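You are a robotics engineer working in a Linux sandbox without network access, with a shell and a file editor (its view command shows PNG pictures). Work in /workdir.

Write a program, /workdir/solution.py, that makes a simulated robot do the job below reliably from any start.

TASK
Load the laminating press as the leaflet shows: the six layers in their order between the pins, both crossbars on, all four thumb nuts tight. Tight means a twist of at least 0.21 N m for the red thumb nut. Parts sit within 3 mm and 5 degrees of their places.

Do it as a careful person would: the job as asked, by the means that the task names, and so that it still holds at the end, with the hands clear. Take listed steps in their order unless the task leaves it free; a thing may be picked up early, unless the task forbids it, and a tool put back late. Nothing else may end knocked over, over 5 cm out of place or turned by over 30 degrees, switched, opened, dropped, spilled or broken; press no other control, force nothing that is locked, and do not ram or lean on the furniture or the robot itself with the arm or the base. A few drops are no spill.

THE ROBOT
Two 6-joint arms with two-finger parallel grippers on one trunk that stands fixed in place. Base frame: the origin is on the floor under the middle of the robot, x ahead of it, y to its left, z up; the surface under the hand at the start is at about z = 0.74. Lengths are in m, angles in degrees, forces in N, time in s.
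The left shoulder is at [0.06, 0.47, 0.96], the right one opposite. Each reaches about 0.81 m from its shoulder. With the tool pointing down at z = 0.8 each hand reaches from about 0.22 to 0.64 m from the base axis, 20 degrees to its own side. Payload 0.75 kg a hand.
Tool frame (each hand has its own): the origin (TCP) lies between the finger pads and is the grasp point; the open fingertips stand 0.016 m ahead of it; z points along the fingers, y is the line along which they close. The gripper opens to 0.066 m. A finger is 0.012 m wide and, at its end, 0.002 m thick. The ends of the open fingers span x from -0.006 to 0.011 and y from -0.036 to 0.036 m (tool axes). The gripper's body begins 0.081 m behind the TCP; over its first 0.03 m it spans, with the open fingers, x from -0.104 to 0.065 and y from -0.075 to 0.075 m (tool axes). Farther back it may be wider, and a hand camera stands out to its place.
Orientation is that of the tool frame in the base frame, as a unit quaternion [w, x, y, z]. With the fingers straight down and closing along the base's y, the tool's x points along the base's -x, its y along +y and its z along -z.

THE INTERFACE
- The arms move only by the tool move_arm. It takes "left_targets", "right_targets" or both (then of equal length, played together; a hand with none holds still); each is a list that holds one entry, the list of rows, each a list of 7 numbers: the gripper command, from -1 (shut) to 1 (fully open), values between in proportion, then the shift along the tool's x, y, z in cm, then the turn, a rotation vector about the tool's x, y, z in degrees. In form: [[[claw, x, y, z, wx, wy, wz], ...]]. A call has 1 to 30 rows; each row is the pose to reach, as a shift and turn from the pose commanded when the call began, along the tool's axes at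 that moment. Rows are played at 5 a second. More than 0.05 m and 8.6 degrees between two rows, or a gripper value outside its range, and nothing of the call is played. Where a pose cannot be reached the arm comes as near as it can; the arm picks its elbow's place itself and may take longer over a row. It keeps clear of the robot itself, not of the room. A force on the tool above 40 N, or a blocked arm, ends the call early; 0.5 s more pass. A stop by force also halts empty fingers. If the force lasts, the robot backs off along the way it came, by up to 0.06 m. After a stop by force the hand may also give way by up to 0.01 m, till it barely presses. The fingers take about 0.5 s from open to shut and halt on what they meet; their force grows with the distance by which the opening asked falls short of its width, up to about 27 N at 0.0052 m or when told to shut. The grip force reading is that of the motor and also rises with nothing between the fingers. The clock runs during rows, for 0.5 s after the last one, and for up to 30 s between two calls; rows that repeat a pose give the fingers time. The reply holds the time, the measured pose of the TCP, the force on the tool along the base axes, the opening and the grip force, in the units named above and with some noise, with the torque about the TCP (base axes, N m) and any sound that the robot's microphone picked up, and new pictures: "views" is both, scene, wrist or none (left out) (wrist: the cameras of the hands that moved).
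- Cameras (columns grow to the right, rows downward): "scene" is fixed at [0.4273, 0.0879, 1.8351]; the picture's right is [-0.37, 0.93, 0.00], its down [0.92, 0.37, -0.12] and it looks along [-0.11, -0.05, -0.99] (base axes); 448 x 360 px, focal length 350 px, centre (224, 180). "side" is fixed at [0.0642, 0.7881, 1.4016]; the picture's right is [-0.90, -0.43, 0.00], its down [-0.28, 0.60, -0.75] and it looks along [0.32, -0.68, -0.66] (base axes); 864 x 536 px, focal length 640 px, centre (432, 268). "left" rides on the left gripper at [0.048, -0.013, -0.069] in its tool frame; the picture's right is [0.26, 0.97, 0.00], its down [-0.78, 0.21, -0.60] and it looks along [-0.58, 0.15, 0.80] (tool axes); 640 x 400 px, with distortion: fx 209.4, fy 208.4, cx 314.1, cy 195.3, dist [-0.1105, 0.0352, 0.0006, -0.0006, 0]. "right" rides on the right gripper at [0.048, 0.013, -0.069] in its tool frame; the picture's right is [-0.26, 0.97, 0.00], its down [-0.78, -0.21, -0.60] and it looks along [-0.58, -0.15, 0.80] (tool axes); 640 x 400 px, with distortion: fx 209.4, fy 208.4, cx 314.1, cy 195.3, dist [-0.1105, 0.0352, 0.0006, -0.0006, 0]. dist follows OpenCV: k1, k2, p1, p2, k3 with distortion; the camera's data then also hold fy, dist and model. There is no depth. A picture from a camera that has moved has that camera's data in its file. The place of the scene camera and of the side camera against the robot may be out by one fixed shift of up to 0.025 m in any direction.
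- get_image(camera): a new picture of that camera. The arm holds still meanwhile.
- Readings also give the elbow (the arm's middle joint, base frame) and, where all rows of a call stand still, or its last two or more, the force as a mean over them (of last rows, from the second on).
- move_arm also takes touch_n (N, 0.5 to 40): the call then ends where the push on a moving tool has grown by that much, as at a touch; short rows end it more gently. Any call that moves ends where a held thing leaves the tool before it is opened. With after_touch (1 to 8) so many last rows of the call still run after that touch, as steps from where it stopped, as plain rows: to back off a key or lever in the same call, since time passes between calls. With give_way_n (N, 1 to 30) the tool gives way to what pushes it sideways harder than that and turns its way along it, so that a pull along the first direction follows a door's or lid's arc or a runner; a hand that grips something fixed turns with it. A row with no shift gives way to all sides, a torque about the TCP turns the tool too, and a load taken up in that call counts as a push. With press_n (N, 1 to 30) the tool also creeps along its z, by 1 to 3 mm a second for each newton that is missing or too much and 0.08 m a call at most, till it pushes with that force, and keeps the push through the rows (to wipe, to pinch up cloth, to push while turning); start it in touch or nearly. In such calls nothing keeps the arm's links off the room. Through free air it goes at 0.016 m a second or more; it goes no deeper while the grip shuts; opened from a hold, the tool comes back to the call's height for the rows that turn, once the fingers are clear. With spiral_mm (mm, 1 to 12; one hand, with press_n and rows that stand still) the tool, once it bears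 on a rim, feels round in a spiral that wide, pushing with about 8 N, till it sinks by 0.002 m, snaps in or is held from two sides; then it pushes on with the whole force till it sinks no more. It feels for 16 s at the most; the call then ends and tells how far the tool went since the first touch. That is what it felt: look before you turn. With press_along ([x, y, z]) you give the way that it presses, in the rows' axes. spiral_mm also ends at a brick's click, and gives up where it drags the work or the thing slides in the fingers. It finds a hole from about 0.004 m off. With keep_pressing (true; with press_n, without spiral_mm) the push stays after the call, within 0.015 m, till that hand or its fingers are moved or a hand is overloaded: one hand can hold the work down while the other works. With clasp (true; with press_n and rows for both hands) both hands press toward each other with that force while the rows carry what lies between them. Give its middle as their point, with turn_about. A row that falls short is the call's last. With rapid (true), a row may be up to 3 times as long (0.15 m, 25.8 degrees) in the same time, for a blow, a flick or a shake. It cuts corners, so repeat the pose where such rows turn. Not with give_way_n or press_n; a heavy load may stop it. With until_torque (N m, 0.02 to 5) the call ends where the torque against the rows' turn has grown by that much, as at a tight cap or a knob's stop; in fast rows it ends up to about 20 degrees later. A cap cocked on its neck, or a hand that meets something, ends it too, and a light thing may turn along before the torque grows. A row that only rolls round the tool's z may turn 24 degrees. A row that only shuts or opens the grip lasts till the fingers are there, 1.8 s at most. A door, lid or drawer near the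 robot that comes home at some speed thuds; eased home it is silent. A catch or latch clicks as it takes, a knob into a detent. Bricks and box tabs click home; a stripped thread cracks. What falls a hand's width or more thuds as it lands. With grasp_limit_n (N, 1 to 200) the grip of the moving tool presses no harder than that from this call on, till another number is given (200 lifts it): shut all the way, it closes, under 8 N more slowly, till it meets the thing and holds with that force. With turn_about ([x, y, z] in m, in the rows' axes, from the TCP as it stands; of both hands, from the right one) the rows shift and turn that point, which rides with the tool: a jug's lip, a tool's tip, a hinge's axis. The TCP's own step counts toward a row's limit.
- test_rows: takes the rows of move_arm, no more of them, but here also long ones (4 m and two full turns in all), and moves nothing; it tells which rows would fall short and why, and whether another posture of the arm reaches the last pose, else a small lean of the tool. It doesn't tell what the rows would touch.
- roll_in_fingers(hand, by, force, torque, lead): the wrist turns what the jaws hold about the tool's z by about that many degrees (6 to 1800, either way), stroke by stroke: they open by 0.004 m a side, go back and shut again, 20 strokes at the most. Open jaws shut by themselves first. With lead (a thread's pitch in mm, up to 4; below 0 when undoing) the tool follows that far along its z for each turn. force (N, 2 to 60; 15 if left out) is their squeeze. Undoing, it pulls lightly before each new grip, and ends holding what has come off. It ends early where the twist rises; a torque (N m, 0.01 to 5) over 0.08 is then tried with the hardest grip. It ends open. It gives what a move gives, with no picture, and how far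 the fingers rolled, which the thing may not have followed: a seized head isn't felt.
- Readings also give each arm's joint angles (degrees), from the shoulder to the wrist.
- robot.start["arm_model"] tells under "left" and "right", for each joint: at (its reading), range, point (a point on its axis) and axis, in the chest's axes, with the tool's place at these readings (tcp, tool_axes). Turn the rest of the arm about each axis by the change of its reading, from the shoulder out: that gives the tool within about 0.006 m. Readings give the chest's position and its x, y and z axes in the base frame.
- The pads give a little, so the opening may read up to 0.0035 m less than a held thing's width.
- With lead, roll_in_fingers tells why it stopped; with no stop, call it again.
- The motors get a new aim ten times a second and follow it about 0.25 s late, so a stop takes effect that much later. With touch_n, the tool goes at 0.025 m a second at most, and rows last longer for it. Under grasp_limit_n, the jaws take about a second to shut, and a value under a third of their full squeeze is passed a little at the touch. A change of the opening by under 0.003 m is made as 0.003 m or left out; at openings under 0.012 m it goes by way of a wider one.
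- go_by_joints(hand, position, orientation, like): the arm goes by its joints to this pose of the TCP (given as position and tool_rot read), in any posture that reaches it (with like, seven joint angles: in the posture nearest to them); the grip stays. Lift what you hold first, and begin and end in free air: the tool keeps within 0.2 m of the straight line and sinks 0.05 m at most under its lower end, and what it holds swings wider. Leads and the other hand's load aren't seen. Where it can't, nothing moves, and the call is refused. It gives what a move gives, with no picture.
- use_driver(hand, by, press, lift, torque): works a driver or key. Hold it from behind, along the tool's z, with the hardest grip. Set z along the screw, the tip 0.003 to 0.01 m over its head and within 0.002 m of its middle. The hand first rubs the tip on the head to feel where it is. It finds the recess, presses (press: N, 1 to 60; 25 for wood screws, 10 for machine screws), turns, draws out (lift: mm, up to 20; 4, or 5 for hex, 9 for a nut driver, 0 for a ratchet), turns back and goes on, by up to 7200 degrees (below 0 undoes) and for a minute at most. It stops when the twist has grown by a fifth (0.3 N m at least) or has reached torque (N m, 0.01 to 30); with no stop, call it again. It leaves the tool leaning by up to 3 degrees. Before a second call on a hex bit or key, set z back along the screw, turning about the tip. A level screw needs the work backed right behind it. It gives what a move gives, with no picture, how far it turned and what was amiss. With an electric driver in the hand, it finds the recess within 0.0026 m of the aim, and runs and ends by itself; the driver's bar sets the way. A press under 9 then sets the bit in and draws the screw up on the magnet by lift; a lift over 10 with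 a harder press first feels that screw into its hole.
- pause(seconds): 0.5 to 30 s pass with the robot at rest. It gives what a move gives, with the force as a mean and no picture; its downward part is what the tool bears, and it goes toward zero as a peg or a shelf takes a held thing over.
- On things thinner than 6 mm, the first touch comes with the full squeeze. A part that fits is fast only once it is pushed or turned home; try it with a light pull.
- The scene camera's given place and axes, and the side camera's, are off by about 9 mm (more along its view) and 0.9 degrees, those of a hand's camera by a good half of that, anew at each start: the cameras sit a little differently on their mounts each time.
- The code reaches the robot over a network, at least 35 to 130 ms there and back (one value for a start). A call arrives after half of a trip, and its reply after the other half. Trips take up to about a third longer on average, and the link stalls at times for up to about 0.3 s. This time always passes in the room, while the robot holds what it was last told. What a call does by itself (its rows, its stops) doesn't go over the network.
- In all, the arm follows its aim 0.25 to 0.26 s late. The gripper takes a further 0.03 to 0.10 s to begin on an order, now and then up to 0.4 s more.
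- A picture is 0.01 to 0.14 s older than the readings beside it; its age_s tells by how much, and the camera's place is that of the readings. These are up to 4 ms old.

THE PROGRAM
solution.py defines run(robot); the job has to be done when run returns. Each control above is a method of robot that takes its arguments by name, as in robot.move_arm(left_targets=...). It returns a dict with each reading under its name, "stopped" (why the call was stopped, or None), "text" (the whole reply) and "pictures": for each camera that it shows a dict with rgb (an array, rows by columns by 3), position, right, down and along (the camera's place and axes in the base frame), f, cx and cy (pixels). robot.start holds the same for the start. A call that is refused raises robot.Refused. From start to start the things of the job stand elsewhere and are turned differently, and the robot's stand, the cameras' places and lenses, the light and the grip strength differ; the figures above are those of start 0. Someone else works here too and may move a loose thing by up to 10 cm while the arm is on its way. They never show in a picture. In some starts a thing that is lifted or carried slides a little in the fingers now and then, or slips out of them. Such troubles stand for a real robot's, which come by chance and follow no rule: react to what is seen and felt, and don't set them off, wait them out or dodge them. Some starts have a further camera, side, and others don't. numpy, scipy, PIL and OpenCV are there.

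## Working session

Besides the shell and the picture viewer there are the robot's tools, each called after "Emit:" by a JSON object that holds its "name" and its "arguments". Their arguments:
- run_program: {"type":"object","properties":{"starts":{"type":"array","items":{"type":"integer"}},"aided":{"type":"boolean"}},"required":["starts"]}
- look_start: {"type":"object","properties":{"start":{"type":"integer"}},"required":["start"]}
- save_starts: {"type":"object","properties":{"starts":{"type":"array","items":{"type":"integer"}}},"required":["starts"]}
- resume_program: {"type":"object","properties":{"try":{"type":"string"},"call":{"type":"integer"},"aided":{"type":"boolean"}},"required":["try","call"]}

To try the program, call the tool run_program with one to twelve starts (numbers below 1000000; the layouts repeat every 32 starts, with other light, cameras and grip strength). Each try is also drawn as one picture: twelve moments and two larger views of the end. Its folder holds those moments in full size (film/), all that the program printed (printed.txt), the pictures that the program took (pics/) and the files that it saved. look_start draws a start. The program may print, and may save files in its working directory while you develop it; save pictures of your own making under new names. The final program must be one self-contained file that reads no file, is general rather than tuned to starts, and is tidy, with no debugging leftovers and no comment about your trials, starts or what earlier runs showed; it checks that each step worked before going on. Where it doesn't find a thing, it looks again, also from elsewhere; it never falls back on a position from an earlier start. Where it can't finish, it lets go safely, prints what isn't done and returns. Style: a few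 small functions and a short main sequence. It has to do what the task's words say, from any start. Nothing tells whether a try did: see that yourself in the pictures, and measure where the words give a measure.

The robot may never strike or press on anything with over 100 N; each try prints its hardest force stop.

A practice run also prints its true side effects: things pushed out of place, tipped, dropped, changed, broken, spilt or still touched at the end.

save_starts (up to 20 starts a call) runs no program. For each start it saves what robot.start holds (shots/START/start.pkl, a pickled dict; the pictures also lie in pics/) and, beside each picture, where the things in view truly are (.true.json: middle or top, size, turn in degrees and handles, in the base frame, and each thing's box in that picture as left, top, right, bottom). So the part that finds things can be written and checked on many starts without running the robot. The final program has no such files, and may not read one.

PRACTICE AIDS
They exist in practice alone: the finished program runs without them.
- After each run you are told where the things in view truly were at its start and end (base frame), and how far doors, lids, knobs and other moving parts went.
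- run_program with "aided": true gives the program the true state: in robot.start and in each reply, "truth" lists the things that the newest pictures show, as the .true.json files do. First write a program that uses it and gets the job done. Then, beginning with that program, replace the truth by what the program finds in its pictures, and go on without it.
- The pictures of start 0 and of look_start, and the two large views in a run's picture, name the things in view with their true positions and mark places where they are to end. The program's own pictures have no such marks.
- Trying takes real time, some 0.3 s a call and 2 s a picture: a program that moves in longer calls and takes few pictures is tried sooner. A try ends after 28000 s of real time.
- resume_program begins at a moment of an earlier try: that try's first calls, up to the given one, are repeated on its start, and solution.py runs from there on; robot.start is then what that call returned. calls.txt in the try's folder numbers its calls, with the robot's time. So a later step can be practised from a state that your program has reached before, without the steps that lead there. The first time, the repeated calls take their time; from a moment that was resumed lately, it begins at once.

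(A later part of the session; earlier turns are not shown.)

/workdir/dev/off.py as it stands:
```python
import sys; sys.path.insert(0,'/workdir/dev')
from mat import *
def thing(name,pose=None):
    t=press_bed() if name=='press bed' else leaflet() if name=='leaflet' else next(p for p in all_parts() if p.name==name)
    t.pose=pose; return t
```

```bash
cd /workdir && cat src/p5_plans.py src/p7_nuts.py src/p9_main.py src/dbg.py
```

```text
# ---------------------------------------------------------------- planning grasps

def loft(*sections):
    """Points that fill the body through rectangles (z, x from, x to, y from, y to), given in mm."""
    sections = np.array(sections, float)
    spaced = lambda a, b: np.linspace(a, b, 2 + int(np.max(abs(b - a)) / 9))
    return np.array([(x, y, z) for a, b in zip(sections, sections[1:]) for z, x0, x1, y0, y1 in spaced(a, b)
                     for x in spaced(x0, x1) for y in spaced(y0, y1)]) / 1000


Grasp = namedtuple("Grasp", "cost approach held opening")
ALL_LEANS, LOADING_LEANS = range(-180, 180, 6), range(-12, 31, 6)  # with others the camera would not see the bed
EASY_REACH, UPRIGHT_REACH, CLEAR_OF_STAND = 0.56, 0.577, 0.3
STAND_EDGE = np.array([0.174, np.inf, 0.825])  # the robot keeps its hands out of what lies behind and below this
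BED_GYRATION = 0.1015  # about a stud; it sets how the bed swings round when that stud is pulled
FINGER = loft((16, -3, 9, 0, 2), (-14, -13, 15, 3, 17), (-50, -28, 28, 6, 27), (-76, -20, 20, 6, 28))
BODY = np.vstack([loft((-76, -20, 20, -76, 76), (-100, -28, 28, -76, 76)),
                  loft((-73, 45, 58, -28, 28), (-84, 20, 64, -28, 28)),
                  loft((-97, -102, -95, -24, 24), (-120, -116, -30, -24, 24)),
                  loft((-135, -35, 35, -35, 35), (-170, -35, 35, -35, 35))])


def crowding(arm, tool, opening, heights):
    """The cost of what the fingers brush when the hand comes straight down to that pose; infinite if it cannot."""
    if not (arm.reaches(tool) and arm.reaches(raised(tool))):
        return np.inf
    finger = FINGER + (0, opening / 2, 0)
    hand = finger, finger * (1, -1, 1), BODY
    if (apply(arm.forward(arm.joints_for(tool)), np.vstack(hand)) < STAND_EDGE + arm.berth).all(1).any():
        return np.inf
    *fingers, body = (apply(tool, points) for points in hand)
    depths = [(heights[cells(points)] - points[:, 2]).max() for points in fingers]
    if max(depths) > 0.007 or (body[:, 2] - np.maximum(heights[cells(body)], REST_TOP)).min() < 0.004:
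        return np.inf
    return sum(2 + 200 * depth for depth in depths if depth > 0)


def span(thing, grasp):
    """The thing's width between the fingers."""
    return thing.size[2 if abs(grasp[2, 1]) > 0.7 else 1]


def grip_ways(thing, leans):
    """The face to come from, the offset from the middle, four angles of the hand, and the fingers' spare room."""
    askew, slacks = (0, -5, 5, -12, 12, -24, 24), (0.014, 0.008)
    if thing.round:
        return itertools.product([0], [0], range(0, 360, 15), leans, [0], [0], slacks)
    faces = [face for face in (0, 90, -90) if (thing.pose @ turn(x=face))[2, 2] > 0.35]
    offsets = np.linspace(-0.42, 0.42, 21) * thing.size[0]
    leans = [lean for lean in leans if abs(lean) <= (18 if thing.thin else 54)]
    skews = askew[:3] if thing.thin and tilt_of(thing.pose) < 10 else askew
    return itertools.product(faces, offsets, (0, 180), leans, skews, [0] if thing.is_layer else askew, slacks)


def grip_cost(way):
    face, offset, _, lean, skew, swivel, slack = way
    return (abs(face) / 20 + abs(offset) / 0.016 + (offset / 0.04) ** 2 + abs(lean) / 12 - lean / 100
            + abs(skew) / 4 + abs(swivel) / 5 + 1.5 * (slack < 0.01))


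def grasps(thing, leans):
    """Grasps of a thing, in its frame, the cheapest first. Closing fingers square a thing that they meet askew."""
    for way in sorted(grip_ways(thing, leans), key=grip_cost):
        face, offset, yaw, lean, skew, swivel, slack = way
        width, height = thing.size[[2, 1] if face else [1, 2]]
        depth = min(height + 0.004, 0.01, max(height, thing.pose[2, 3] - TABLE) + 0.002)
        pinch = shift(offset, 0, -thing.size[2] / 2) @ turn(x=face) @ shift(z=height / 2 - depth + 0.004)
        deeper = thing.is_layer * width / 2 * np.sin(np.radians(abs(skew)))
        tool = turn(z=yaw) @ turn(y=lean) @ DOWN @ shift(-0.003, 0, 0.004 + deeper - FINGER_END)
        approach = pinch @ turn(x=skew) @ turn(z=swivel) @ tool
        yield Grasp(grip_cost(way), approach, pinch @ tool, width + slack + abs(swivel) / 1500)


def alike(thing, pose):
    """The poses that cannot be told from this one."""
    return [pose @ turn(z=yaw) for yaw in range(0, 360, 20 if thing.round else 180)]


def plan_grasp(bench, arm, thing, goal, leans):
    """The cheapest grasp that has room both where the thing lies and at its goal, or None."""
    heights, best = height_map(bench.all_but(thing)), (np.inf, None)
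    with_leeway = cv2.dilate(heights, np.ones((3, 3)))
    for grasp in grasps(thing, leans):
        if grasp.cost >= best[0]:
            break
        tool = thing.pose @ grasp.approach
        cost = grasp.cost + crowding(arm, tool, grasp.opening + 0.002, heights) + abs(arm.joints_for(tool)[5]) / 500
        if cost < best[0] and plan_goal(arm, thing, grasp.held, goal, with_leeway) is not None:
            best = cost, grasp
    return best[1]


def tipping(thing, grasp):
    """How a held thing must be tipped on its support for the hand to lean by no more than 45 degrees."""
    axis, excess = np.cross(grasp[:3, 2], (0, 0, -1)), np.degrees(np.arccos(min(1, -grasp[2, 2]))) - 45
    tip = turn(*axis / (norm(axis) + 1e-9) * max(0, excess))
    return shift(z=-thing.size[2] - apply(tip, thing.surface)[:, 2].min()) @ tip


def plan_goal(arm, thing, grasp, goal, heights, centre=None):
    """Of the goal's like poses that have room the one from which the camera sees most of the bed, or None."""
    def cost(pose):
        tool = pose @ grasp
        return abs(arm.joints_for(tool)[5]) / 5000 + (0 if centre is None else norm((tool @ arm.mount - centre)[:2, 3]))

    tip = tipping(thing, grasp)
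    poses = [pose @ tip for pose in alike(thing, goal) if arm.reaches(pose @ tip @ grasp)]
    return next((pose for pose in sorted(poses, key=cost)
                 if crowding(arm, shift(z=0.003) @ pose @ grasp, span(thing, grasp) + 0.01, heights) < np.inf), None)


def radius(arm, pose):
    return norm((pose[:3, 3] - arm.base[:3, 3] - arm.shoulder)[:2])


def nearest_arm(bench, pose):
    return min(bench.arms, key=lambda arm: radius(arm, pose))


def parking_place(bench, arm, part):
    """A pose on bare table within easy reach, near the part and away from the bed; else where it lay."""
    points = floor_grid(MIDDLE, HALF, TABLE + part.size[2], CELL)
    reach, from_bed, from_part = (norm((points - at)[..., :2], axis=-1) for at in
                                  (arm.shoulder + arm.base[:3, 3], bench.bed.pose[:3, 3], part.pose[:3, 3]))
    awkward = (reach < 0.27) | (reach > 0.55) | (points[..., 0] < CLEAR_OF_STAND)
    cost = from_part + 3 * np.maximum(0, 0.35 - from_bed) + 9 * awkward
    taken = ~bench.bare | (height_map(bench.all_but(part)) > TABLE)
    places = []
    for yaw in range(0, 180, 30):
        costs = cost + 9 * (correlate(taken, footprint(part, yaw, CELL, 0.022) < 0) > 0.5)
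        at = np.unravel_index(costs.argmin(), costs.shape)
        places.append((costs[at], shift(*points[at]) @ turn(z=yaw)))
    cost, pose = min(places, key=lambda place: place[0])
    return pose if cost < 9 else part.home


def plan_slide(bench, arm, part):
    """A pose to press the shut fingers on a part, and the way to draw it into the open."""
    def cost(way):
        pose = shift(*way) @ part.pose
        around = cells(apply(pose, part.face * (1 + 0.04 / part.size)))
        cramped = np.mean((heights[around] > TABLE) | ~bench.smooth[around])
        return cramped + radius(arm, pose) + 5 * max(0, CLEAR_OF_STAND - pose[0, 3])

    heights = height_map(bench.all_but(part))
    way = min((0.03 * turn(z=heading)[:3, 0] for heading in range(0, 360, 15)), key=cost)
    for lean, yaw in itertools.product((0, 15, 30, 45), (0, 180, 90, -90)):
        tool = part.pose @ turn(z=yaw) @ turn(y=lean) @ DOWN @ shift(-0.003, 0, -FINGER_END)
        if crowding(arm, tool, 0, heights) == 0 and arm.reaches(shift(*way) @ tool):
            return tool, way
    raise Trouble(f"the {part.name} cannot be gripped")


def stud_grip(bench, stud, heading, heights):
    """An arm and a tool pose to pull a stud that way, as low down as there is room."""
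    for height, side in itertools.product((0.03, 0.05, 0.077), (90, -90)):
        tips = shift(*apply(bench.bed.pose, (*stud, height))) @ turn(z=heading + side) @ DOWN
        arm, tool = nearest_arm(bench, tips), tips @ shift(-0.002, 0, -FINGER_END)
        if not crowding(arm, tool, 0.046, heights):
            return arm, tool
    return None, None


def in_the_way(bench, pose):
    """The loose parts that the bed would touch at that pose, or that it would leave no room to be gripped."""
    def room(part, at):
        middle = bench.bed.solids[0].distance(apply(inv(at), part.pose[:3, 3]))
        return min(bench.bed.distance(part, at) - 0.01, middle - part.size[1] / 2 - 0.03)

    return [part for part in bench.loose() if norm((part.pose - pose)[:2, 3]) < 0.27
            and room(part, pose) < min(0, room(part, bench.bed.pose) - 0.002)]


def slides(bench, stud, heading):
    """Step by step, the way that a stud is pulled and the bed's pose, as far as the table is smooth."""
    def blocked(at):
        return (~bench.smooth[cells(apply(at, bench.bed.solids[0].edges[0][::3]))]).sum()

    pose, step = bench.bed.pose, 0.006 * turn(z=heading)[:3, 0]
    for count in range(1, 15):
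        swing = np.degrees(np.cross(pose[:3, :2] @ stud, step)[2] / BED_GYRATION ** 2)
        pose = shift(*step) @ pose @ shift(*stud) @ turn(z=swing) @ inv(shift(*stud))
        if blocked(pose) > blocked(bench.bed.pose) + 2:
            return
        yield step * count, pose


def plan_drag(bench, cost_of, staying):
    """The pull on a stud that slides the bed to its cheapest pose: arm, grip, way and the parts in that way."""
    bed, heights, best = bench.bed, height_map(bench.all_but()), (np.inf, None)
    for stud, heading in itertools.product(STUDS, range(0, 360, 15)):
        (arm, tool), parts = stud_grip(bench, stud, heading, heights), set()
        for way, pose in slides(bench, stud, heading) if arm else ():
            parts = parts | set(in_the_way(bench, pose))
            if parts & set(staying) or radius(arm, shift(*way) @ tool) > UPRIGHT_REACH:
                break
            gain = cost_of(bed.pose) - cost_of(pose) - 0.15 * norm(way) - 0.0003 * abs(gap(bed.pose, pose)[5])
            if gain > 0.003 and 0.025 * len(parts) - gain < best[0]:
                best = 0.025 * len(parts) - gain, (arm, tool, way, parts)
    return best[1]


# ---------------------------------------------------------------- tightening

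BARS_TOP, PITCH, FREE_WAY, STROKE = 0.065, 0.00125, 2160, 320
TIGHT, FIRM = 0.36, 0.55  # readings in N m, the least and the aim; they include about 0.08 of the wrist's friction


def measure_nut(bench, arm, nut):
    """Finds the bed, and how far down its stud the nut has got."""
    view = arm.look()
    bench.track_bed(view)
    guesses = [nut.pose @ shift(z=z) for z in (-0.004, 0.004)]
    pose, share = view.fit(nut, nut.pose, (0.001, 0.001, 0.005, 0.3, 0.3, 0.01), guesses=guesses, reaches=(5, 3, 2, 2))
    note('  nut', gap(nut.pose, pose) * MM, share, nut.seat[2, 3], truth('nut', pose))  #DBG
    if share < 0.5:
        raise Trouble("a thumb nut is not on its stud")
    nut.seat = nut.seat @ shift(z=gap(nut.pose, pose)[2])
    nut.pose = pose


def centre_on_nut(bench, arm, nut):
    measure_nut(bench, arm, nut)
    height = bench.bed.pose[2, 3] + BARS_TOP + 0.007 + FINGER_END
    tool = upright(arm, *nut.pose[:2, 3], height, arm.sign * arm.joints[5])
    if norm((tool - arm.pose)[:3, 3] * (1, 1, 0.5)) > 0.0015:
        arm.move(tool, 0.03)
        arm.settle(tool, 0.001)
        arm.relax()


def stroke(arm, nut):
    """Turns the nut through one stroke, or till it is firm or the fingers slip. Gives how far it went slack."""
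    arm.roll(-STROKE / 2)
    arm.grip(0)
    if not holds(arm, nut.size[1]):
        raise Trouble("the fingers missed a thumb nut")
    gripped, angle, slack, nut.twist = arm.pose, 0, 0, 0
    seen = []  #DBG
    while angle < min(STROKE, slack + 40) and nut.twist < FIRM:
        step = min(STROKE - angle, max(4, (FREE_WAY - nut.turned) / 2))
        angle, nut.turned = angle + step, nut.turned + step
        nut.twist = max(nut.twist, arm.roll(angle - STROKE / 2))
        slack = angle if nut.twist < TIGHT else slack
        seen.append(round(100 * arm.reply[arm.side + '_ft_torque'][2]))  #DBG
        if norm((arm.pose - gripped)[:2, 3]) > 0.004:
            break
    note('  stroke', angle, slack, nut.twist, arm.opening, norm((arm.pose - gripped)[:2, 3]), seen)  #DBG
    arm.grip(nut.size[1] + 0.014)
    nut.seat = nut.seat @ shift(z=-PITCH * angle / 360)
    return slack


def screw_down(bench, nut):
    """Turns a nut till it is tight, but by little more than its free way, lest it tip the crossbar."""
    arm = nearest_arm(bench, nut.pose)
    bring_within_reach(bench, arm, nut.seat)
    bench.track_bed(look_down_on(bench, arm, bench.bed.pose))
    arm.grip(nut.size[1] + 0.014)
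    arm.move(upright(arm, *nut.pose[:2, 3], CARRY_HEIGHT))
    slack = 0
    for _ in range(FREE_WAY // STROKE + 1):
        centre_on_nut(bench, arm, nut)
        slack += stroke(arm, nut)
        if nut.twist >= TIGHT:
            break
    note('SCREWED', slack, nut.twist, nut.seat[2, 3])  #DBG
    rise(arm)
    return slack


def tighten(bench):
    """Goes round the nuts until none of them gives any more."""
    nuts = sorted((part for part in bench.parts if part.round), key=lambda nut: nut.pose[1, 3])
    for _ in range(5):
        if max([attempt(bench, screw_down, nut) for nut in nuts]) <= 30:
            break
    if any(nut.twist < TIGHT or nut.seat[2, 3] > BARS_TOP + nut.size[2] + 0.003 for nut in nuts):
        raise Trouble("a thumb nut is not tight on its crossbar")


def all_parts():
    cork = lambda: layer("cork pad", "tan", 0.005)
    return [cork(), layer("green backing strip", "green", 0.002), layer("plywood core", "plywood", 0.015),
            layer("white laminate strip", "white", 0.002), cork(), layer("black caul", "black", 0.018),
            crossbar(), crossbar(), thumb_nut(), thumb_nut(), thumb_nut(), thumb_nut()]


def steps(parts):
    """For each part in its order, its name and the seats on the bed that it may take."""
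    height = 0.0
    for part in parts:
        if part.is_layer:
            height += part.size[2]
            yield part.name, [shift(z=height)]
        elif part.round:
            yield part.name, [shift(x, y, STUD_TOP) for x, y in STUDS]
        else:
            yield part.name, [shift(x, 0, height + part.size[2]) @ turn(z=90) for x, _ in STUDS[::2]]


def learn_arm(bench, arm):
    """Calibrates an arm on the bed, which has to stay where it is meanwhile."""
    before = bench.bed.pose
    calibrate(arm, bench.bed)
    map_outskirts(bench, arm)
    bench.survey()
    if apart(before, bench.bed.pose) > 0.005:
        raise Trouble("the press bed has been moved")


def withdraw(bench):
    let_go(bench)
    bench.make_way()


def run(robot):
    bench = Bench(robot, all_parts())
    try:
        attempt(bench, Bench.survey)
        for arm in bench.arms:
            attempt(bench, learn_arm, arm)
        for name, seats in steps(bench.parts):
            attempt(bench, load_part, name, seats)
            save(bench)  #DBG
        tighten(bench)
        print("The press is loaded and its four thumb nuts are tight.")
    except (Trouble, robot.Refused) as trouble:
        left_over = ", ".join(part.name for part in bench.parts if part.seat is None) or "nothing"
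        print(f"Stopped: {trouble}. Not loaded: {left_over}. The thumb nuts are not all tight.")
    with contextlib.suppress(Trouble, robot.Refused):
        attempt(bench, withdraw)
import pickle, time, traceback
np.set_printoptions(precision=4, suppress=True, linewidth=200)
LOG, TRACE, VIEWS, FALLEN = [], [], [], []
MM = np.repeat([1000, 1], 3)


def note(*a):
    def f(v):
        if isinstance(v, np.ndarray) and v.shape == (4, 4):
            return f"<{v[0,3]:.4f} {v[1,3]:.4f} {v[2,3]:.4f} y{yaw_of(v):.1f} t{tilt_of(v):.1f}>"
        if isinstance(v, (float, np.floating)): return f"{round(v, 4):.3g}"
        if isinstance(v, np.ndarray) and v.ndim == 1: return '[' + ' '.join(f"{x:.4f}".rstrip('0') if abs(x) < .1 else f"{x:.2f}" for x in v) + ']'
        return str(v)
    TRACE.append(f"{len(LOG)} v{len(VIEWS) - 1}: " + ' '.join(f(v) for v in a))


class Spy:
    def __init__(self, robot):
        self.robot, self.start, self.Refused = robot, robot.start, robot.Refused

    def __getattr__(self, name):
        def call(**kw):
            r = getattr(self.robot, name)(**kw)
            LOG.append((name, kw, {k: v for k, v in r.items() if k != 'pictures'}))
            odd = [l for l in r['text'].split('\n') if not l.startswith(('left_', 'right_', 'time', 'chest')) and 'allow a turn' not in l]
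            if odd and name != 'get_image' and 'every row' not in odd[0]: note('  TEXT', name, ' | '.join(odd)[:400])
            return r
        return call


_init, _fit = View.__init__, View.fit


def _vinit(self, *a, **k):
    _init(self, *a, **k)
    self.rec = dict(call=len(LOG), picture=self.picture, pose=self.pose, table_colour=self.table_colour,
                    blinds=[p for p, s in self.blinds], fits=[])
    VIEWS.append(self.rec)


def _vfit(self, thing, expected, spread, others=(), *a, **k):
    pose, share = _fit(self, thing, expected, spread, others, *a, **k)
    self.rec['fits'].append(dict(name=thing.name, expected=expected, spread=spread, pose=pose, share=share, cam=self.pose,
                                 others=[(o.name, o.pose) for o in others],
                                 uv=np.float32(self.project(apply(pose, self.outline(thing, pose, others)[0])))))
    return pose, share


View.__init__, View.fit = _vinit, _vfit


def truth(name, near=None):
    for n, kw, r in LOG[::-1]:
        c = [t for t in r.get('truth') or [] if name in t['name']]
        if c:
            if near is not None: c = [min(c, key=lambda t: norm(np.subtract(t['centre'], near[:3, 3])))]
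            return [(t['centre'], t['yaw'], t['tilt']) for t in c]


def save(bench):
    st = dict(bed=bench.bed.pose, leaflet=bench.leaflet.pose, scene_pose=bench.scene_pose, free=np.packbits(bench.bare), outskirts=np.packbits(bench.outskirts & np.ones_like(bench.bare)), smooth=np.packbits(bench.smooth),
              parts=[(p.pose, p.seat) for p in bench.parts], rails=np.float32(bench.rails.surface), flags=[(p.fell, p.handled) for p in bench.parts],
              arms=[{k: getattr(a, k) for k in ('bias', 'base', 'mount', 'aim', 'table_colour', 'claw', 'shoulder', 'upper', 'forearm', 'hand', 'kink', 'joints', 'pose', 'opening', 'drift', 'side', 'sign')} for a in bench.arms])
    STATES[len(LOG)] = pickle.loads(pickle.dumps(st))


STATES = {}
_run = run


def run(robot):
    t0 = time.process_time()
    try:
        _run(Spy(robot))
    except Exception:
        TRACE.append(traceback.format_exc()); print(traceback.format_exc().splitlines()[-1])
    finally:
        note('cpu', time.process_time() - t0)
        open('trace.txt', 'w').write('\n'.join(TRACE) + '\n')
        for v in VIEWS:
            v['picture'] = dict(v['picture']); v['picture']['rgb'] = cv2.imencode('.jpg', np.asarray(v['picture']['rgb']), [cv2.IMWRITE_JPEG_QUALITY, 96, cv2.IMWRITE_JPEG_SAMPLING_FACTOR, cv2.IMWRITE_JPEG_SAMPLING_FACTOR_444])[1]
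        for v in VIEWS: v['fits'] = v['fits'] if len(v['fits']) < 30 else v['fits'][-24:]
        pickle.dump(dict(log=LOG, views=VIEWS, states=STATES, fallen=FALLEN), open('log.pkl', 'wb'))


def restore(robot, st=None):
    import base64, zlib
    st = st or pickle.loads(zlib.decompress(base64.b64decode(STATE)))
    b = Bench.__new__(Bench)
    b.robot, b.bed, b.leaflet, b.parts, b.arms = robot, press_bed(), leaflet(), all_parts(), []
    b.rails = Thing('rests', 'tan', (0.01, 0.01, 0.01)); b.rails.pose = np.eye(4)
    b.bed.pose, b.leaflet.pose, b.scene_pose = st['bed'], st['leaflet'], st['scene_pose']
    shape = floor_grid(MIDDLE, HALF, TABLE, CELL).shape[:2]
    b.bare, b.smooth, b.outskirts = (np.unpackbits(st.get(k, st['free']))[:shape[0] * shape[1]].reshape(shape) > 0 for k in ('free', 'smooth', 'outskirts'))
    for p, (pose, seat) in zip(b.parts, st['parts']): p.pose, p.seat = pose, seat
    for p, f in zip(b.parts, st.get('flags', [])): p.fell, p.handled = f
    b.rails.surface = st.get('rails', b.rails.surface)
    for d in st['arms']:
        a = Arm.__new__(Arm); a.__dict__.update(d); a.robot = robot; a.load = a.grasp = None; a.berth = 0.012
        a.blinds = {side: finger_blind(side) for side in (-1, 1)}
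        b.arms.append(a)
    return b
```

```bash
cd /workdir && cat src/p6_handling.py
```

```text
# ---------------------------------------------------------------- finding loose parts

SIDE_VIEWS = (0, -0.07, -70), (-0.08, 0, 0), (0, 0.07, 70), (0.08, 0, 0), (0, 0, 0)  # the hand's offset and swivel


def look_down_on(bench, arm, pose, swivel=0):
    """Takes a picture from above, with the thing's length across it unless the hand is to swivel."""
    bench.make_way(arm)
    x, y = toward = (pose[:3, 3] - arm.base[:3, 3] - arm.shoulder)[:2]
    lean = np.degrees(np.arcsin(min(0.7, (norm(toward) - np.clip(norm(toward), 0.25, 0.52)) / 0.42))) / norm(toward)
    swing = np.degrees(np.arctan2(y, x))
    yaw = swing + wrap(yaw_of(pose) + 90 - swing, 180) + swivel
    arm.claw = 1.0
    arm.move(shift(*pose[:2, 3], TABLE + 0.02) @ turn(y * lean, -x * lean) @ turn(z=yaw) @ DOWN @ shift(z=-0.2))
    return arm.look()


def map_outskirts(bench, arm):
    """Looks at the table on the arm's own side, which the scene camera may not cover."""
    for y in (0.42, 0.52, 0.62):
        bench.outskirts = bench.outskirts | bare_table(look_down_on(bench, arm, shift(0.42, -arm.sign * y)))


def measure(view, part, others):
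    """Finds a loose part near where it was seen last, level unless it is clearly not. Tells how well it fits."""
    guess, score = view.search(part, part.pose[:2, 3], (0.025, 0.025), part.pose[2, 3], 0.002, part.covers)
    if score < 0.03:
        return 0.0
    toward_eye = (view.pose - guess)[:3, 3] / (view.pose - guess)[2, 3]
    guesses = [shift(*toward_eye * z) @ guess for z in (-0.014, -0.007, 0.007, 0.014)]
    pose, share = view.fit(part, guess, (0.01, 0.01, 0.008, 0.15, 1, 5), others, guesses, (5, 3, 2, 2))
    tilts = [each @ turn(x=roll) for each in (guess, guesses[0], guesses[-1]) for roll in (-14, 0, 14)]
    tilted = view.fit(part, guess, (0.01, 0.01, 0.008, 6, 6, 5), others, tilts)
    note('  measure', part.name, guess, score, pose, share, *tilted, truth(part.name, pose))  #DBG
    if tilted[1] > share + 0.15:
        pose, share = tilted
    if share > 0.5:
        part.pose = pose
    return share


def lookalikes(bench, views, part, others):
    """For each way that the part may be rolled, the pose at which it best keeps to its colour in all pictures."""
    cell, corner, rng = 0.004, np.r_[part.pose[:2, 3] - 0.22, TABLE - 0.006], np.random.default_rng(0)
    space = corner + cell * np.moveaxis(np.indices((110, 110, 40)), 0, -1)
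    odds = np.mean([view.likeness(space, part, others) + 0.3 * ~view.sees(space) for view in views], 0)
    odds *= bench.bed.solids[0].distance(apply(inv(bench.bed.pose), space)) > -0.006
    likeliest = space.reshape(-1, 3)[np.argsort(-odds, None)[:300 if part.round else 6000]]
    body = np.array(list(itertools.product(np.linspace(-1, 1, 11), (-1, -0.4, 0.4, 1), (-1, 1))))
    body *= part.size / (3.2 if part.round else 2.15)
    for roll in (0, 180, *(35, 90) * 8) if part.round else range(-75, 91, 15):
        tries = np.c_[rng.choice(likeliest, 6000), rng.uniform((roll, -30, 0), (roll, 30, 360), (6000, 3))]
        for scatter in (2, 2, 1, 1, 0.5, 0):
            turns = Rotation.from_euler("xyz", tries[:, 3:], degrees=True).as_matrix()
            points = (turns @ body.T + (tries[:, :3] - corner)[..., None]).transpose(1, 0, 2) / cell
            best = tries[np.argsort(-map_coordinates(odds, points, order=1).mean(1))[:30]]
            tries = np.repeat(best, 30, 0) + rng.normal(size=(900, 6)) * np.repeat([0.003, 2], 3) * scatter
        x, y, z, roll, pitch, yaw = best[0]
        yield shift(x, y, z) @ turn(z=yaw) @ turn(y=pitch) @ turn(x=roll) @ shift(z=part.size[2] / 2)


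def find_fallen(bench, arm, part):
    """Finds a part that may lie anyhow, by looking from all sides. Tells how well it fits."""
    views = [look_down_on(bench, arm, level(part.pose, 0) @ shift(x, y), swivel) for x, y, swivel in SIDE_VIEWS]
    others, best = [other for other in bench.all_but(part) if other is not bench.rails], (0.0, part.pose)
    for pose in lookalikes(bench, views, part, others):
        pose, joint = fit_outline(views, lambda view, at: view.outline(part, at, [bench.bed]), pose, pose,
                              np.repeat([0.01, 10], 3), (10, 8, 6, 4, 3, 3))
        merit = np.mean([view.fit(part, pose, np.repeat([0.001, 0.3], 3), [bench.bed], (), (3, 2))[1]
                         * view.shows(part, pose, others) ** 0.5 for view in views])
        note('    candidate', pose, joint, merit)  #DBG
        best = max(best, (merit, pose), key=lambda fit: fit[0])
    note('FALLEN', part.name, part.pose, *best, best[1][2, :3], truth(part.name, best[1]))  #DBG
    FALLEN.append(dict(view=len(VIEWS) - len(views), count=len(views), name=part.name, start=part.pose, index=bench.parts.index(part), call=len(LOG))); save(bench)  #DBG
    merit, pose = best
    if merit > 0.4:
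        part.pose = pose if part.round or pose[2, 2] > 0 else pose @ shift(z=-part.size[2]) @ turn(x=180)
    return merit, views[-1]


def look_around(bench, part):
    """Searches the table with the hands' cameras for a part that the scene camera does not show."""
    others, part.lost = [other for other in bench.parts if other is not part and other.pose is not None], False
    for arm, (out, bearing) in itertools.product(bench.arms, ((0.33, 10), (0.33, 45), (0.5, 55), (0.5, 30), (0.5, 5))):
        spot = shift(*arm.shoulder) @ turn(z=arm.sign * bearing) @ shift(out) @ turn(z=90)
        view = look_down_on(bench, arm, spot)
        pose, score = view.search(part, spot[:2, 3], (0.2, 0.2), REST_TOP + part.size[2], 0.003, part.covers, others)
        note('  around', pose, score)  #DBG
        if score > 0.15:
            part.pose, part.fell = pose, True
            return
    raise Trouble(f"no {part.name} is in sight")


def covers(view, upper, lower):
    """Whether one part lies on the other, by the colour where they cross."""
    points = apply(lower.pose, lower.face)
    crossing = points[beside(upper, points, -0.001)]
    if len(crossing) < 3:
        return False
    materials = view.materials(crossing)
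    return materials[upper.colour].mean() > materials[lower.colour].mean()


def inspect(bench, arm, part):
    """Measures a part and its neighbours from above. Gives the neighbour that lies on it, if any."""
    share, view = find_fallen(bench, arm, part) if part.fell else (0, look_down_on(bench, arm, part.pose))
    near = [other for other in bench.loose() if other is not part and part.distance(other) < 0.04]
    for other in near:
        measure(view, other, [])
    if not part.fell:
        share = measure(view, part, [other for other in near if not other.thin])
    upper = next((other for other in near if covers(view, other, part)), None)
    if upper is None and share < 0.5:
        part.fell, part.lost = True, part.fell
        raise Trouble(f"the {part.name} is not where it was")
    part.home = part.pose
    points = floor_grid(part.pose[:2, 3], (0.12, 0.12), REST_TOP - 0.002, CELL)
    rails = view.sees(points - (0, 0, 0.012), [part, bench.bed, *near], 0.004) & view.sees(points, [part], 0.004)
    bench.rails.surface = points[rails & (view.materials(points)["tan"] > 0.6)]
    return upper


def watch(arm):
    """Measures how the load sits in the fingers. Gives the picture."""
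    part, view, expected = arm.load, arm.look(), arm.pose @ inv(arm.grasp)
    spread = (0.003, 0.001, 0.003, 2, 5, 0.01 if part.round else 1)
    part.pose, share = view.fit(part, expected, spread, reaches=(5, 3, 2, 2))
    if share < 0.75:
        pivot = arm.grasp @ shift(0.003, 0, FINGER_END)
        guesses = [expected @ pivot @ shift(x, 0, z) @ turn(y=pitch) @ inv(pivot)
                   for x, z, pitch in itertools.product((-0.005, 0.005), (-0.003, 0.003), (-20, -10, -4, 4, 10, 20))]
        part.pose, share = view.fit(part, expected, np.multiply(spread, 3), guesses=guesses)
    note('  watch', gap(expected, part.pose) * MM, share, arm.opening)  #DBG
    if share < 0.5 or not holds(arm, part.size[1]):
        raise Trouble(f"the {part.name} has slipped")
    if part.thin:  # it goes between the pins however it is rolled, so the hand need not make up for that
        _, y, z = part.pose[:3, :3].T @ arm.pose[:3, 1]
        part.pose = part.pose @ turn(x=np.degrees(np.arctan(z / y)))
    arm.grasp = inv(part.pose) @ arm.pose
    return view


# ---------------------------------------------------------------- handling

TRIES = 8


def holds(arm, width):
    return arm.claw == -1 and -0.006 < arm.opening - width < 0.004


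def raised(tool):
    return shift(z=max(0.0, CARRY_HEIGHT - tool[2, 3])) @ tool


def drawn_back(tool, distance):
    """The pose shifted upward along the faces of the fingers."""
    up = tool[2, :3] * (1, 0, 1)
    return tool @ shift(*up / norm(up) * distance)


def rise(arm):
    """Goes up, slowly at first."""
    clear = drawn_back(arm.pose, 0.02)
    arm.move(clear, 0.04)
    if clear[2, 3] < CARRY_HEIGHT - 0.005:
        arm.move(raised(clear), 0.1)


def pull_stud(arm, grip, way):
    arm.grip(0.046)
    arm.move(raised(grip))
    arm.move(grip, 0.05)
    arm.grip(0)
    goal = aim = shift(*way) @ grip
    for _ in range(3):
        arm.move(aim, 0.02)
        aim = shift(*np.clip((goal - arm.pose)[:2, 3], -0.008, 0.008)) @ aim
    arm.relax()
    arm.grip(0.046)
    rise(arm)


def drag_bed(bench, cost_of, staying=()):
    """Slides the bed by a stud so as to lower the cost of its pose, or clears the way for that. Tells if it could."""
    plan = plan_drag(bench, cost_of, staying)
    if plan is None:
        return False
    arm, grip, way, parts = plan
    if parts:
        put_aside(bench, parts.pop(), staying)
        return True
    before = bench.bed.pose
    bench.track_bed(look_down_on(bench, arm, before))
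    if norm((bench.bed.pose - before)[:2, 3]) < 0.008:
        pull_stud(arm, level(bench.bed.pose, 0) @ inv(level(before, 0)) @ grip, way)
        bench.survey()
        note('DRAGGED', arm.side, way, before, bench.bed.pose, cost_of(bench.bed.pose))  #DBG
    return True


def bring_within_reach(bench, arm, seat):
    """Slides the bed nearer if the seat is too far away, and so that both arms can still get at it."""
    def cost_of(pose):
        for_both = sum(max(EASY_REACH, radius(each, pose)) for each in bench.arms) / 2
        return max(EASY_REACH, radius(arm, pose @ seat)) + for_both

    for _ in range(12):
        if radius(arm, bench.bed.pose @ seat) < UPRIGHT_REACH or not drag_bed(bench, cost_of):
            return


def measure_closely(view, part):
    """The pose of a part that lies just before the fingers, with more freedom only where that fits clearly better."""
    spread = np.array([0.004, 0.004, 0.003, 1.5, 1.5, 0.01 if part.round else 2])
    tilt = 0.03 if tilt_of(part.pose) < 2 else 1
    pose, share = view.fit(part, part.pose, spread * (1, 1, 1, tilt, tilt, 1))
    if share < 0.75:
        guesses = [shift(z=z) @ part.pose for z in (-0.006, 0.006, 0.012)]
        freer = view.fit(part, part.pose, 3 * spread, (), guesses, (12, 8, 5, 3, 2, 2))
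        if freer[1] > share + 0.12:
            pose, share = freer
    note('  near', gap(part.pose, pose) * MM, share, truth(part.name, pose))  #DBG
    if share < 0.55:
        raise Trouble(f"the {part.name} is not where it was")
    return pose


def close_in(arm, part, grasp):
    """Brings the open fingers to just over the part and measures it again from there."""
    arm.move(raised(drawn_back(part.pose @ grasp.approach, 0.025)))
    for _ in range(3):
        expected = part.pose
        arm.move(drawn_back(expected @ grasp.approach, 0.025), 0.03 if part.fell else 0.08)
        part.pose = measure_closely(arm.look(), part)
        if norm(gap(expected, part.pose)[:3]) < 0.004:
            return


def pick_up(bench, arm, part, grasp):
    bench.make_way(arm)
    arm.grip(grasp.opening)
    close_in(arm, part, grasp)
    arm.move(part.pose @ grasp.approach, 0.01)
    if part.pose[2, 3] > TABLE + 0.008:
        arm.settle(part.pose @ grasp.approach, 0.0015)
    note('  at', gap(part.pose @ grasp.approach, arm.pose) * MM)  #DBG
    arm.grip(0, 12 if part.thin else 200)
    part.handled = True
    if not holds(arm, span(part, grasp.held)):
        part.fell = True
        raise Trouble(f"the fingers missed the {part.name}")
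    arm.load, arm.grasp = part, grasp.held @ shift(*gap(part.pose @ grasp.approach, arm.pose)[:3] * (1, 0, 1))
    rise(arm)


def release(arm):
    arm.grip(arm.opening + 0.009)
    arm.load = None
    rise(arm)


def set_down(bench, arm, place):
    """Puts the held part down at that place or, if the hand has no room there, back where it lay."""
    part = arm.load
    place = plan_goal(arm, part, arm.grasp, place, height_map(bench.all_but(part)) - 0.005)
    if place is None:
        place = part.home
    arm.move(raised(place @ arm.grasp))
    arm.move(shift(z=0.016) @ place @ arm.grasp, 0.1)
    arm.move(shift(z=0.002 if part.thin else -0.002) @ place @ arm.grasp, 0.01)
    part.pose, part.fell = place, tilt_of(place) > 10
    release(arm)


def enter_guides(bench, arm, seat):
    """Lines the held part up over its pins or studs and lowers it a little. Tells whether it went on."""
    part, bed = arm.load, bench.bed

    def tool(height):
        return bed.pose @ shift(z=part.guides + height + part.size[2] - seat[2, 3]) @ seat @ arm.grasp

    for _ in range(3):
        aimed = tool(0.007)
        arm.move(aimed, 0.04)
        bench.track_bed(watch(arm), part)
        if norm(gap(aimed, tool(0.007)) * (1, 1, 1, 0.001, 0.001, 0.002)) < 0.003:
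            break
    arm.settle(tool(0.004), 0.001)
    arm.move(tool(-0.008), 0.01)
    note('  entered', gap(tool(-0.008), arm.pose) * MM)  #DBG
    arm.wiggle()
    note('  wiggled', gap(tool(-0.008), arm.pose) * MM)  #DBG
    watch(arm)
    highest = apply(inv(bed.pose) @ part.pose, part.face * (1, 0, 1))[:, 2].max()
    note('  depth', 1000 * (part.guides + part.size[2] - highest))  #DBG
    return highest < part.guides + part.size[2] - 0.003


def carry_over(bench, arm, seat):
    """Brings the held part over its seat. Gives that one of the seat's like poses which suits the grip."""
    part, bed = arm.load, bench.bed
    watch(arm)
    for _ in range(4):
        goal = plan_goal(arm, part, arm.grasp, bed.pose @ seat, height_map(bench.all_but(part)) - 0.005, bed.pose)
        if goal is None:
            break
        seat, tool = inv(bed.pose) @ goal, goal @ arm.grasp
        arm.move(raised(tool))
        bench.track_bed(watch(arm), part)
        if apart(tool, bed.pose @ seat @ arm.grasp) < 0.008:
            return seat
    raise Trouble(f"the {part.name} sits badly in the fingers")


def put_in(bench, arm, seat):
    """Carries the held part to its seat on the bed and lets it down there."""
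    part, seat = arm.load, carry_over(bench, arm, seat)
    if not any(enter_guides(bench, arm, seat) for _ in range(6)):
        raise Trouble(f"the {part.name} does not go in")
    arm.move(bench.bed.pose @ shift(z=0.005 if part.thin else 0.003) @ seat @ arm.grasp, 0.02)
    note('  low', gap(bench.bed.pose @ seat @ arm.grasp, arm.pose) * MM)  #DBG
    release(arm)
    if not is_seated(bench, arm, part, seat):
        part.fell = True
        raise Trouble(f"the {part.name} does not lie in its place")


def is_seated(bench, arm, part, seat):
    """Looks whether the part lies in that seat, and if so keeps that in mind."""
    view = look_down_on(bench, arm, bench.bed.pose)
    bench.track_bed(view, part)
    expected = bench.bed.pose @ seat
    pose, share = view.fit(part, expected, (0.001, 0.001, 0.001, 0.3, 0.3, 0.5), reaches=(3, 2, 2))
    note('SEATED', part.name, gap(expected, pose) * MM, share, view.shows(part, pose), truth(part.name, pose))  #DBG
    if share > 0.5 and view.shows(part, pose) > 0.3:
        part.seat, part.pose = seat, expected
    return part.seat is not None


def put_aside(bench, part, chain=()):
    """Moves a part to bare table, or else what lies on it or crowds it."""
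    upper = inspect(bench, nearest_arm(bench, part.pose), part)
    if upper is not None and upper not in chain:
        return put_aside(bench, upper, (*chain, part))
    for arm in sorted(bench.arms, key=lambda arm: radius(arm, part.pose)):
        place = parking_place(bench, arm, part)
        grasp = plan_grasp(bench, arm, part, place, ALL_LEANS) if radius(arm, part.pose) < 0.8 else None
        note('ASIDE', part.name, arm.side, place, *(grasp or ())[:2]); save(bench)  #DBG
        if grasp is not None:
            pick_up(bench, arm, part, grasp)
            return set_down(bench, arm, place)
    make_room(bench, part, (*chain, part))


def make_room(bench, part, staying):
    """Moves away what leaves the fingers no room beside a part, or else slides the part."""
    def closeness(bed_pose):
        return -min(0.045, bench.bed.distance(part, bed_pose))

    near = [other for other in bench.all_but(*staying) if part.distance(other) < 0.04]
    nearest = min(near, key=part.distance, default=None)
    if nearest in bench.loose():
        put_aside(bench, nearest, staying)
    elif nearest is not bench.bed or not drag_bed(bench, closeness, staying):
        slide_clear(bench, nearest_arm(bench, part.pose), part)


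def slide_clear(bench, arm, part):
    tool, way = plan_slide(bench, arm, part)
    note('SLIDE', part.name, tool, way)  #DBG
    bench.make_way(arm)
    arm.grip(0)
    arm.move(raised(tool))
    arm.move(shift(z=0.016) @ tool, 0.08)
    arm.move(shift(z=-0.006) @ tool, 0.01)
    note('  pressed', gap(tool, arm.pose) * MM, arm.reply[arm.side + '_wrist_force'])  #DBG
    arm.move(shift(*way[:2], -0.006) @ tool, 0.02)
    note('  drawn', gap(shift(*way) @ tool, arm.pose) * MM, arm.reply[arm.side + '_wrist_force'])  #DBG
    rise(arm)
    part.pose, part.fell = shift(*way / 2) @ part.pose, True


def next_part(bench, name):
    """Of the loose parts of that name the one that has been begun with, else the one in easiest reach."""
    def rank(part):
        reach = np.inf if part.pose is None else radius(nearest_arm(bench, part.pose), part.pose)
        return reach - part.handled - part.fell

    part = min((part for part in bench.parts if part.name == name and part.seat is None), key=rank)
    if part.pose is None or part.lost:
        look_around(bench, part)
    return part


def load_part(bench, name, seats):
    """Puts a loose part of that name on the nearest of the seats that are still open."""
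    part = next_part(bench, name)
    taken = [other.seat for other in bench.seated() if other.name == name]
    seats = [seat for seat in seats if all(norm(gap(seat, other)[:3]) > 0.02 for other in taken)]
    for _ in range(5):
        arm = nearest_arm(bench, part.pose)
        seat = min(seats, key=lambda seat: radius(arm, bench.bed.pose @ seat))
        if not part.fell:
            bring_within_reach(bench, arm, seat)
        upper = inspect(bench, arm, part)
        for each in seats:
            if norm(gap(bench.bed.pose @ each, part.pose)[:3]) < 0.004 and is_seated(bench, arm, part, each):
                return
        grasp = None if upper else plan_grasp(bench, arm, part, bench.bed.pose @ seat, LOADING_LEANS)
        note('PLAN', part.name, arm.side, radius(arm, part.pose), radius(arm, bench.bed.pose @ seat), *(grasp or ())[:2], upper and upper.name); save(bench)  #DBG
        if grasp is not None and span(part, grasp.held) == part.size[1]:
            pick_up(bench, arm, part, grasp)
            return put_in(bench, arm, seat)
        put_aside(bench, upper or part)
    raise Trouble(f"the {name} cannot be brought to the press")


def let_go(bench):
    """Puts down what a hand still holds and takes both hands clear."""
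    for arm in bench.arms:
        part = arm.load
        if part is not None:
            part.pose, part.fell = level(arm.pose @ inv(arm.grasp), REST_TOP), True
        if part is not None and holds(arm, span(part, arm.grasp)):
            rise(arm)
            set_down(bench, arm, parking_place(bench, arm, part))
        elif arm.pose[2, 3] < CARRY_HEIGHT - 0.01:
            release(arm)
        arm.load = None


def attempt(bench, step, *arguments):
    """Runs a step. When it fails, everything is looked for anew and the step is tried again."""
    for tried in range(TRIES):
        try:
            if tried:
                let_go(bench)
                bench.survey()
            return step(bench, *arguments)
        except (Trouble, bench.robot.Refused) as trouble:
            note('TROUBLE', trouble)  #DBG
            if tried == TRIES - 1:
                raise
```

```bash
cd /workdir && cat dev/ff.py dev/drop.py dev/mkdrop.sh; time python3 dev/ff.py 028_start101 028_start111 028_start113 028_start114 028_start115
```

```text
"""ff.py runs..: replays find_fallen on logged views (first case per true pose) and compares with the truth"""
import sys,os; sys.path.insert(0,'/workdir/dev')
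from off import *
import sol
for run in sys.argv[1:]:
    if not os.path.exists(f'runs/{run}/log.pkl'): continue
    L=load(run);seen=set();F=L.get('fallen',[])
    for f in F:
        sol.LOG[:]=L['log'][:f['call']];sol.VIEWS.clear();sol.TRACE.clear()
        b=restore(None,L['states'][f['call']]);p=b.parts[f['index']];p.pose=f['start']
        tr=truth(p.name,p.pose)
        if not tr or str(tr) in seen: continue
        seen.add(str(tr));it=iter([view_of(v) for v in L['views'][f['view']:f['view']+f.get('count',3)]]);sol.SIDE_VIEWS=[(0,0,0)]*f.get('count',3);sol.look_down_on=lambda *a:next(it)
        m,_=find_fallen(b,None,p);(c,yaw,tilt),=truth(p.name,p.pose);off=b.bed.pose[:2,3]-truth('press')[0][0][:2]
        e=(apply(p.pose,(0,0,-p.size[2]/2))-np.r_[off,0]-c)*1000;t=np.degrees(np.arccos(p.pose[2,2]))
        dt=t-(tilt if p.round else min(tilt,180-tilt))
        print(run,f['view'],p.name[:8],round(m,2),e.round(),'tilt',tilt,round(dt),'BAD' if m<.5 or norm(e)>12 or abs(dt)>9 else '',flush=True)
        if os.environ.get('V') and (m<.5 or norm(e)>12 or abs(dt)>9): print('\n'.join(sol.TRACE))


PLAIN = PLAIN_KEYS
RNG = np.random.default_rng()
DROP = dict(left=None, todo=set())
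_play = Arm.play


def _dplay(self, aims, **options):
    if self.load is None or id(self.load) not in DROP['todo'] or self.claw != -1:
        return _play(self, aims, **options)
    if DROP['left'] is None:
        DROP['left'] = RNG.uniform(0.02, 0.19 + norm((self.pose - BENCH[0].bed.pose)[:2, 3]))
    here = self.forward(self.aim)[:3, 3]
    for k, aim in enumerate(aims):
        there = self.forward(aim)[:3, 3]
        DROP['left'] -= norm(there - here); here = there
        if DROP['left'] < 0:
            origin = self.forward(self.aim)
            if k > 27:
                _play(self, aims[:k - 5]); aims, k, origin = aims[k - 5:], 5, self.forward(self.aim)
            rows = [[-1, *(gap(origin, self.forward(a)) * np.repeat([100, 1], 3)).tolist()] for a in list(aims[:k + 1]) + [aims[min(k + 1, len(aims) - 1)]]]
            rows[-1][0] = rows[-2][0] = float(min(1, 2 * (self.opening + 0.012) / FULL_OPENING - 1))
            self.read(self.robot.move_arm(**{self.side + '_targets': [rows]}))
            self.aim = aims[min(k + 1, len(aims) - 1)] if not self.reply['stopped'] else self.joints.copy()
            self.robot.pause(seconds=1)
            note('DROPPED', self.load.name, self.pose, gap(BENCH[0].bed.pose, self.pose)[:3] * 1000)
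            DROP['todo'].discard(id(self.load)); DROP['left'] = None
            _play(self, [self.aim] * 2, grasp_limit_n=200)
            return False
    return _play(self, aims, **options)


Arm.play = _dplay
BENCH = []
_binit = Bench.__init__


def _dinit(self, robot, parts):
    _binit(self, robot, parts); BENCH.append(self)
    DROP['todo'] = {id(p) for p in parts if RNG.random() < (P_LAYER if p.is_layer else P_SMALL)}


Bench.__init__ = _dinit
#!/bin/bash
# mkdrop.sh P_LAYER P_SMALL plain starts...
cd /workdir; python3 - "$@" <<'P'
import sys,pickle
keys=[list(pickle.load(open(f'shots/{s}/start.pkl','rb'))['left_position']) for s in sys.argv[3:]]
open('/tmp/drop.py','w').write(open('dev/drop.py').read().replace('PLAIN_KEYS',repr([[float(x) for x in k] for k in keys])).replace('P_LAYER',sys.argv[1]).replace('P_SMALL',sys.argv[2]))
P
python3 dev/build.py /tmp/drop.py; python3 -c "import ast;ast.parse(open('solution.py').read())"; python3 -m pyflakes solution.py 2>/dev/null
028_start101 19 cork pad 0.89 [ 1. -0.  0.] tilt 0 0 
028_start101 66 black ca 0.88 [-5. -1. -3.] tilt 0 1 
028_start101 89 crossbar 0.67 [ 2. -1. -2.] tilt 0 16 BAD
028_start101 102 thumb nu 0.9 [-3. -1. -2.] tilt 0 8 
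028_start111 19 cork pad 0.8 [ 1. -0. -1.] tilt 18 -2 
028_start113 35 green ba 0.94 [-0. -1. -1.] tilt 17 1 
028_start113 40 green ba 0.88 [ 1.  1. -1.] tilt 86 0 
028_start114 19 cork pad 0.91 [1. 0. 0.] tilt 8 1 
028_start114 76 green ba 0.92 [ 3. -1. -2.] tilt 0 6 
028_start115 39 plywood  0.86 [-6.  0. -1.] tilt 2 2 
028_start115 52 white la 0.92 [-4.  0. -1.] tilt 5 0 
028_start115 65 cork pad 0.91 [3. 1. 0.] tilt 0 3 
028_start115 91 crossbar 0.91 [ 1.  5. -1.] tilt 90 -1 
028_start115 98 crossbar 0.82 [ 7.  2. -1.] tilt 90 -5 
028_start115 105 crossbar 0.87 [ 6.  2. -2.] tilt 180 4 
028_start115 118 thumb nu 0.81 [-4.  2. -1.] tilt 90 1 
real	1m18.639s
user	1m37.070s
sys	0m4.273s
```

```bash
cd /workdir && V=1 python3 dev/ff.py 028_start101 037_start324 | cut -c1-200
```

```text
028_start101 19 cork pad 0.89 [ 1. -0.  0.] tilt 0 0 
028_start101 66 black ca 0.88 [-5. -1. -3.] tilt 0 1 
028_start101 89 crossbar 0.67 [ 2. -1. -2.] tilt 0 16 BAD
371 v2:     candidate <0.5787 -0.0757 0.7602 y-88.0 t48.7> 0.544 0.519
371 v2:     candidate <0.5823 -0.0748 0.7470 y-81.7 t73.8> 0.312 0.302
371 v2:     candidate <0.5787 -0.0757 0.7601 y-88.0 t48.6> 0.543 0.52
371 v2:     candidate <0.5788 -0.0757 0.7599 y-87.9 t48.5> 0.531 0.513
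371 v2:     candidate <0.5708 -0.0763 0.7557 y91.7 t15.8> 0.752 0.669
371 v2:     candidate <0.5708 -0.0763 0.7557 y91.6 t15.5> 0.752 0.665
371 v2:     candidate <0.5708 -0.0763 0.7558 y-88.4 t15.6> 0.754 0.66
371 v2:     candidate <0.5787 -0.0757 0.7602 y91.9 t48.6> 0.534 0.513
371 v2:     candidate <0.5787 -0.0757 0.7601 y92.0 t48.6> 0.54 0.517
371 v2:     candidate <0.5787 -0.0757 0.7601 y92.0 t48.7> 0.542 0.521
371 v2:     candidate <0.5787 -0.0757 0.7600 y92.1 t48.7> 0.547 0.519
371 v2:     candidate <0.5833 -0.0763 0.7441 y91.4 t86.0> 0.515 0.471
371 v2: FALLEN crossbar <0.5690 -0.0750 0.7580 y93.0 t0.0> 0.669 <0.5708 -0.0763 0.7557 y91.7 t15.8> [-0.005 -0.27 0.96] [([0.564, -0.081, 0.749], -88.0, 0)]
028_start101 102 thumb nu 0.9 [-3. -1. -2.] tilt 0 8 
037_start324 45 plywood  0.9 [ 0. -1. -1.] tilt 0 1 
037_start324 91 crossbar 0.8 [5. 2. 1.] tilt 0 13 BAD
410 v2:     candidate <0.5663 -0.1990 0.7512 y-86.8 t66.0> 0.47 0.437
410 v2:     candidate <0.5663 -0.1989 0.7512 y-86.8 t66.0> 0.466 0.436
410 v2:     candidate <0.5668 -0.1990 0.7591 y-86.8 t50.0> 0.563 0.5
410 v2:     candidate <0.5580 -0.1993 0.7588 y93.2 t12.8> 0.901 0.794
410 v2:     candidate <0.5580 -0.1993 0.7588 y93.2 t13.0> 0.901 0.793
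410 v2:     candidate <0.5580 -0.1993 0.7588 y-86.8 t12.7> 0.9 0.799
410 v2:     candidate <0.5580 -0.1993 0.7588 y-86.8 t12.9> 0.9 0.794
410 v2:     candidate <0.5667 -0.1986 0.7592 y93.2 t49.6> 0.568 0.507
410 v2:     candidate <0.5668 -0.1991 0.7591 y93.2 t50.1> 0.568 0.5
410 v2:     candidate <0.5663 -0.1990 0.7513 y93.2 t65.9> 0.464 0.434
410 v2:     candidate <0.5663 -0.1990 0.7512 y93.2 t66.1> 0.465 0.435
410 v2:     candidate <0.5500 -0.1999 0.7446 y-86.8 t65.4> 0.505 0.467
410 v2: FALLEN crossbar <0.5570 -0.1980 0.7580 y93.0 t0.0> 0.799 <0.5580 -0.1993 0.7588 y-86.8 t12.7> [0.0017 0.22 0.98] [([0.54, -0.203, 0.749], -87.0, 0)]
```

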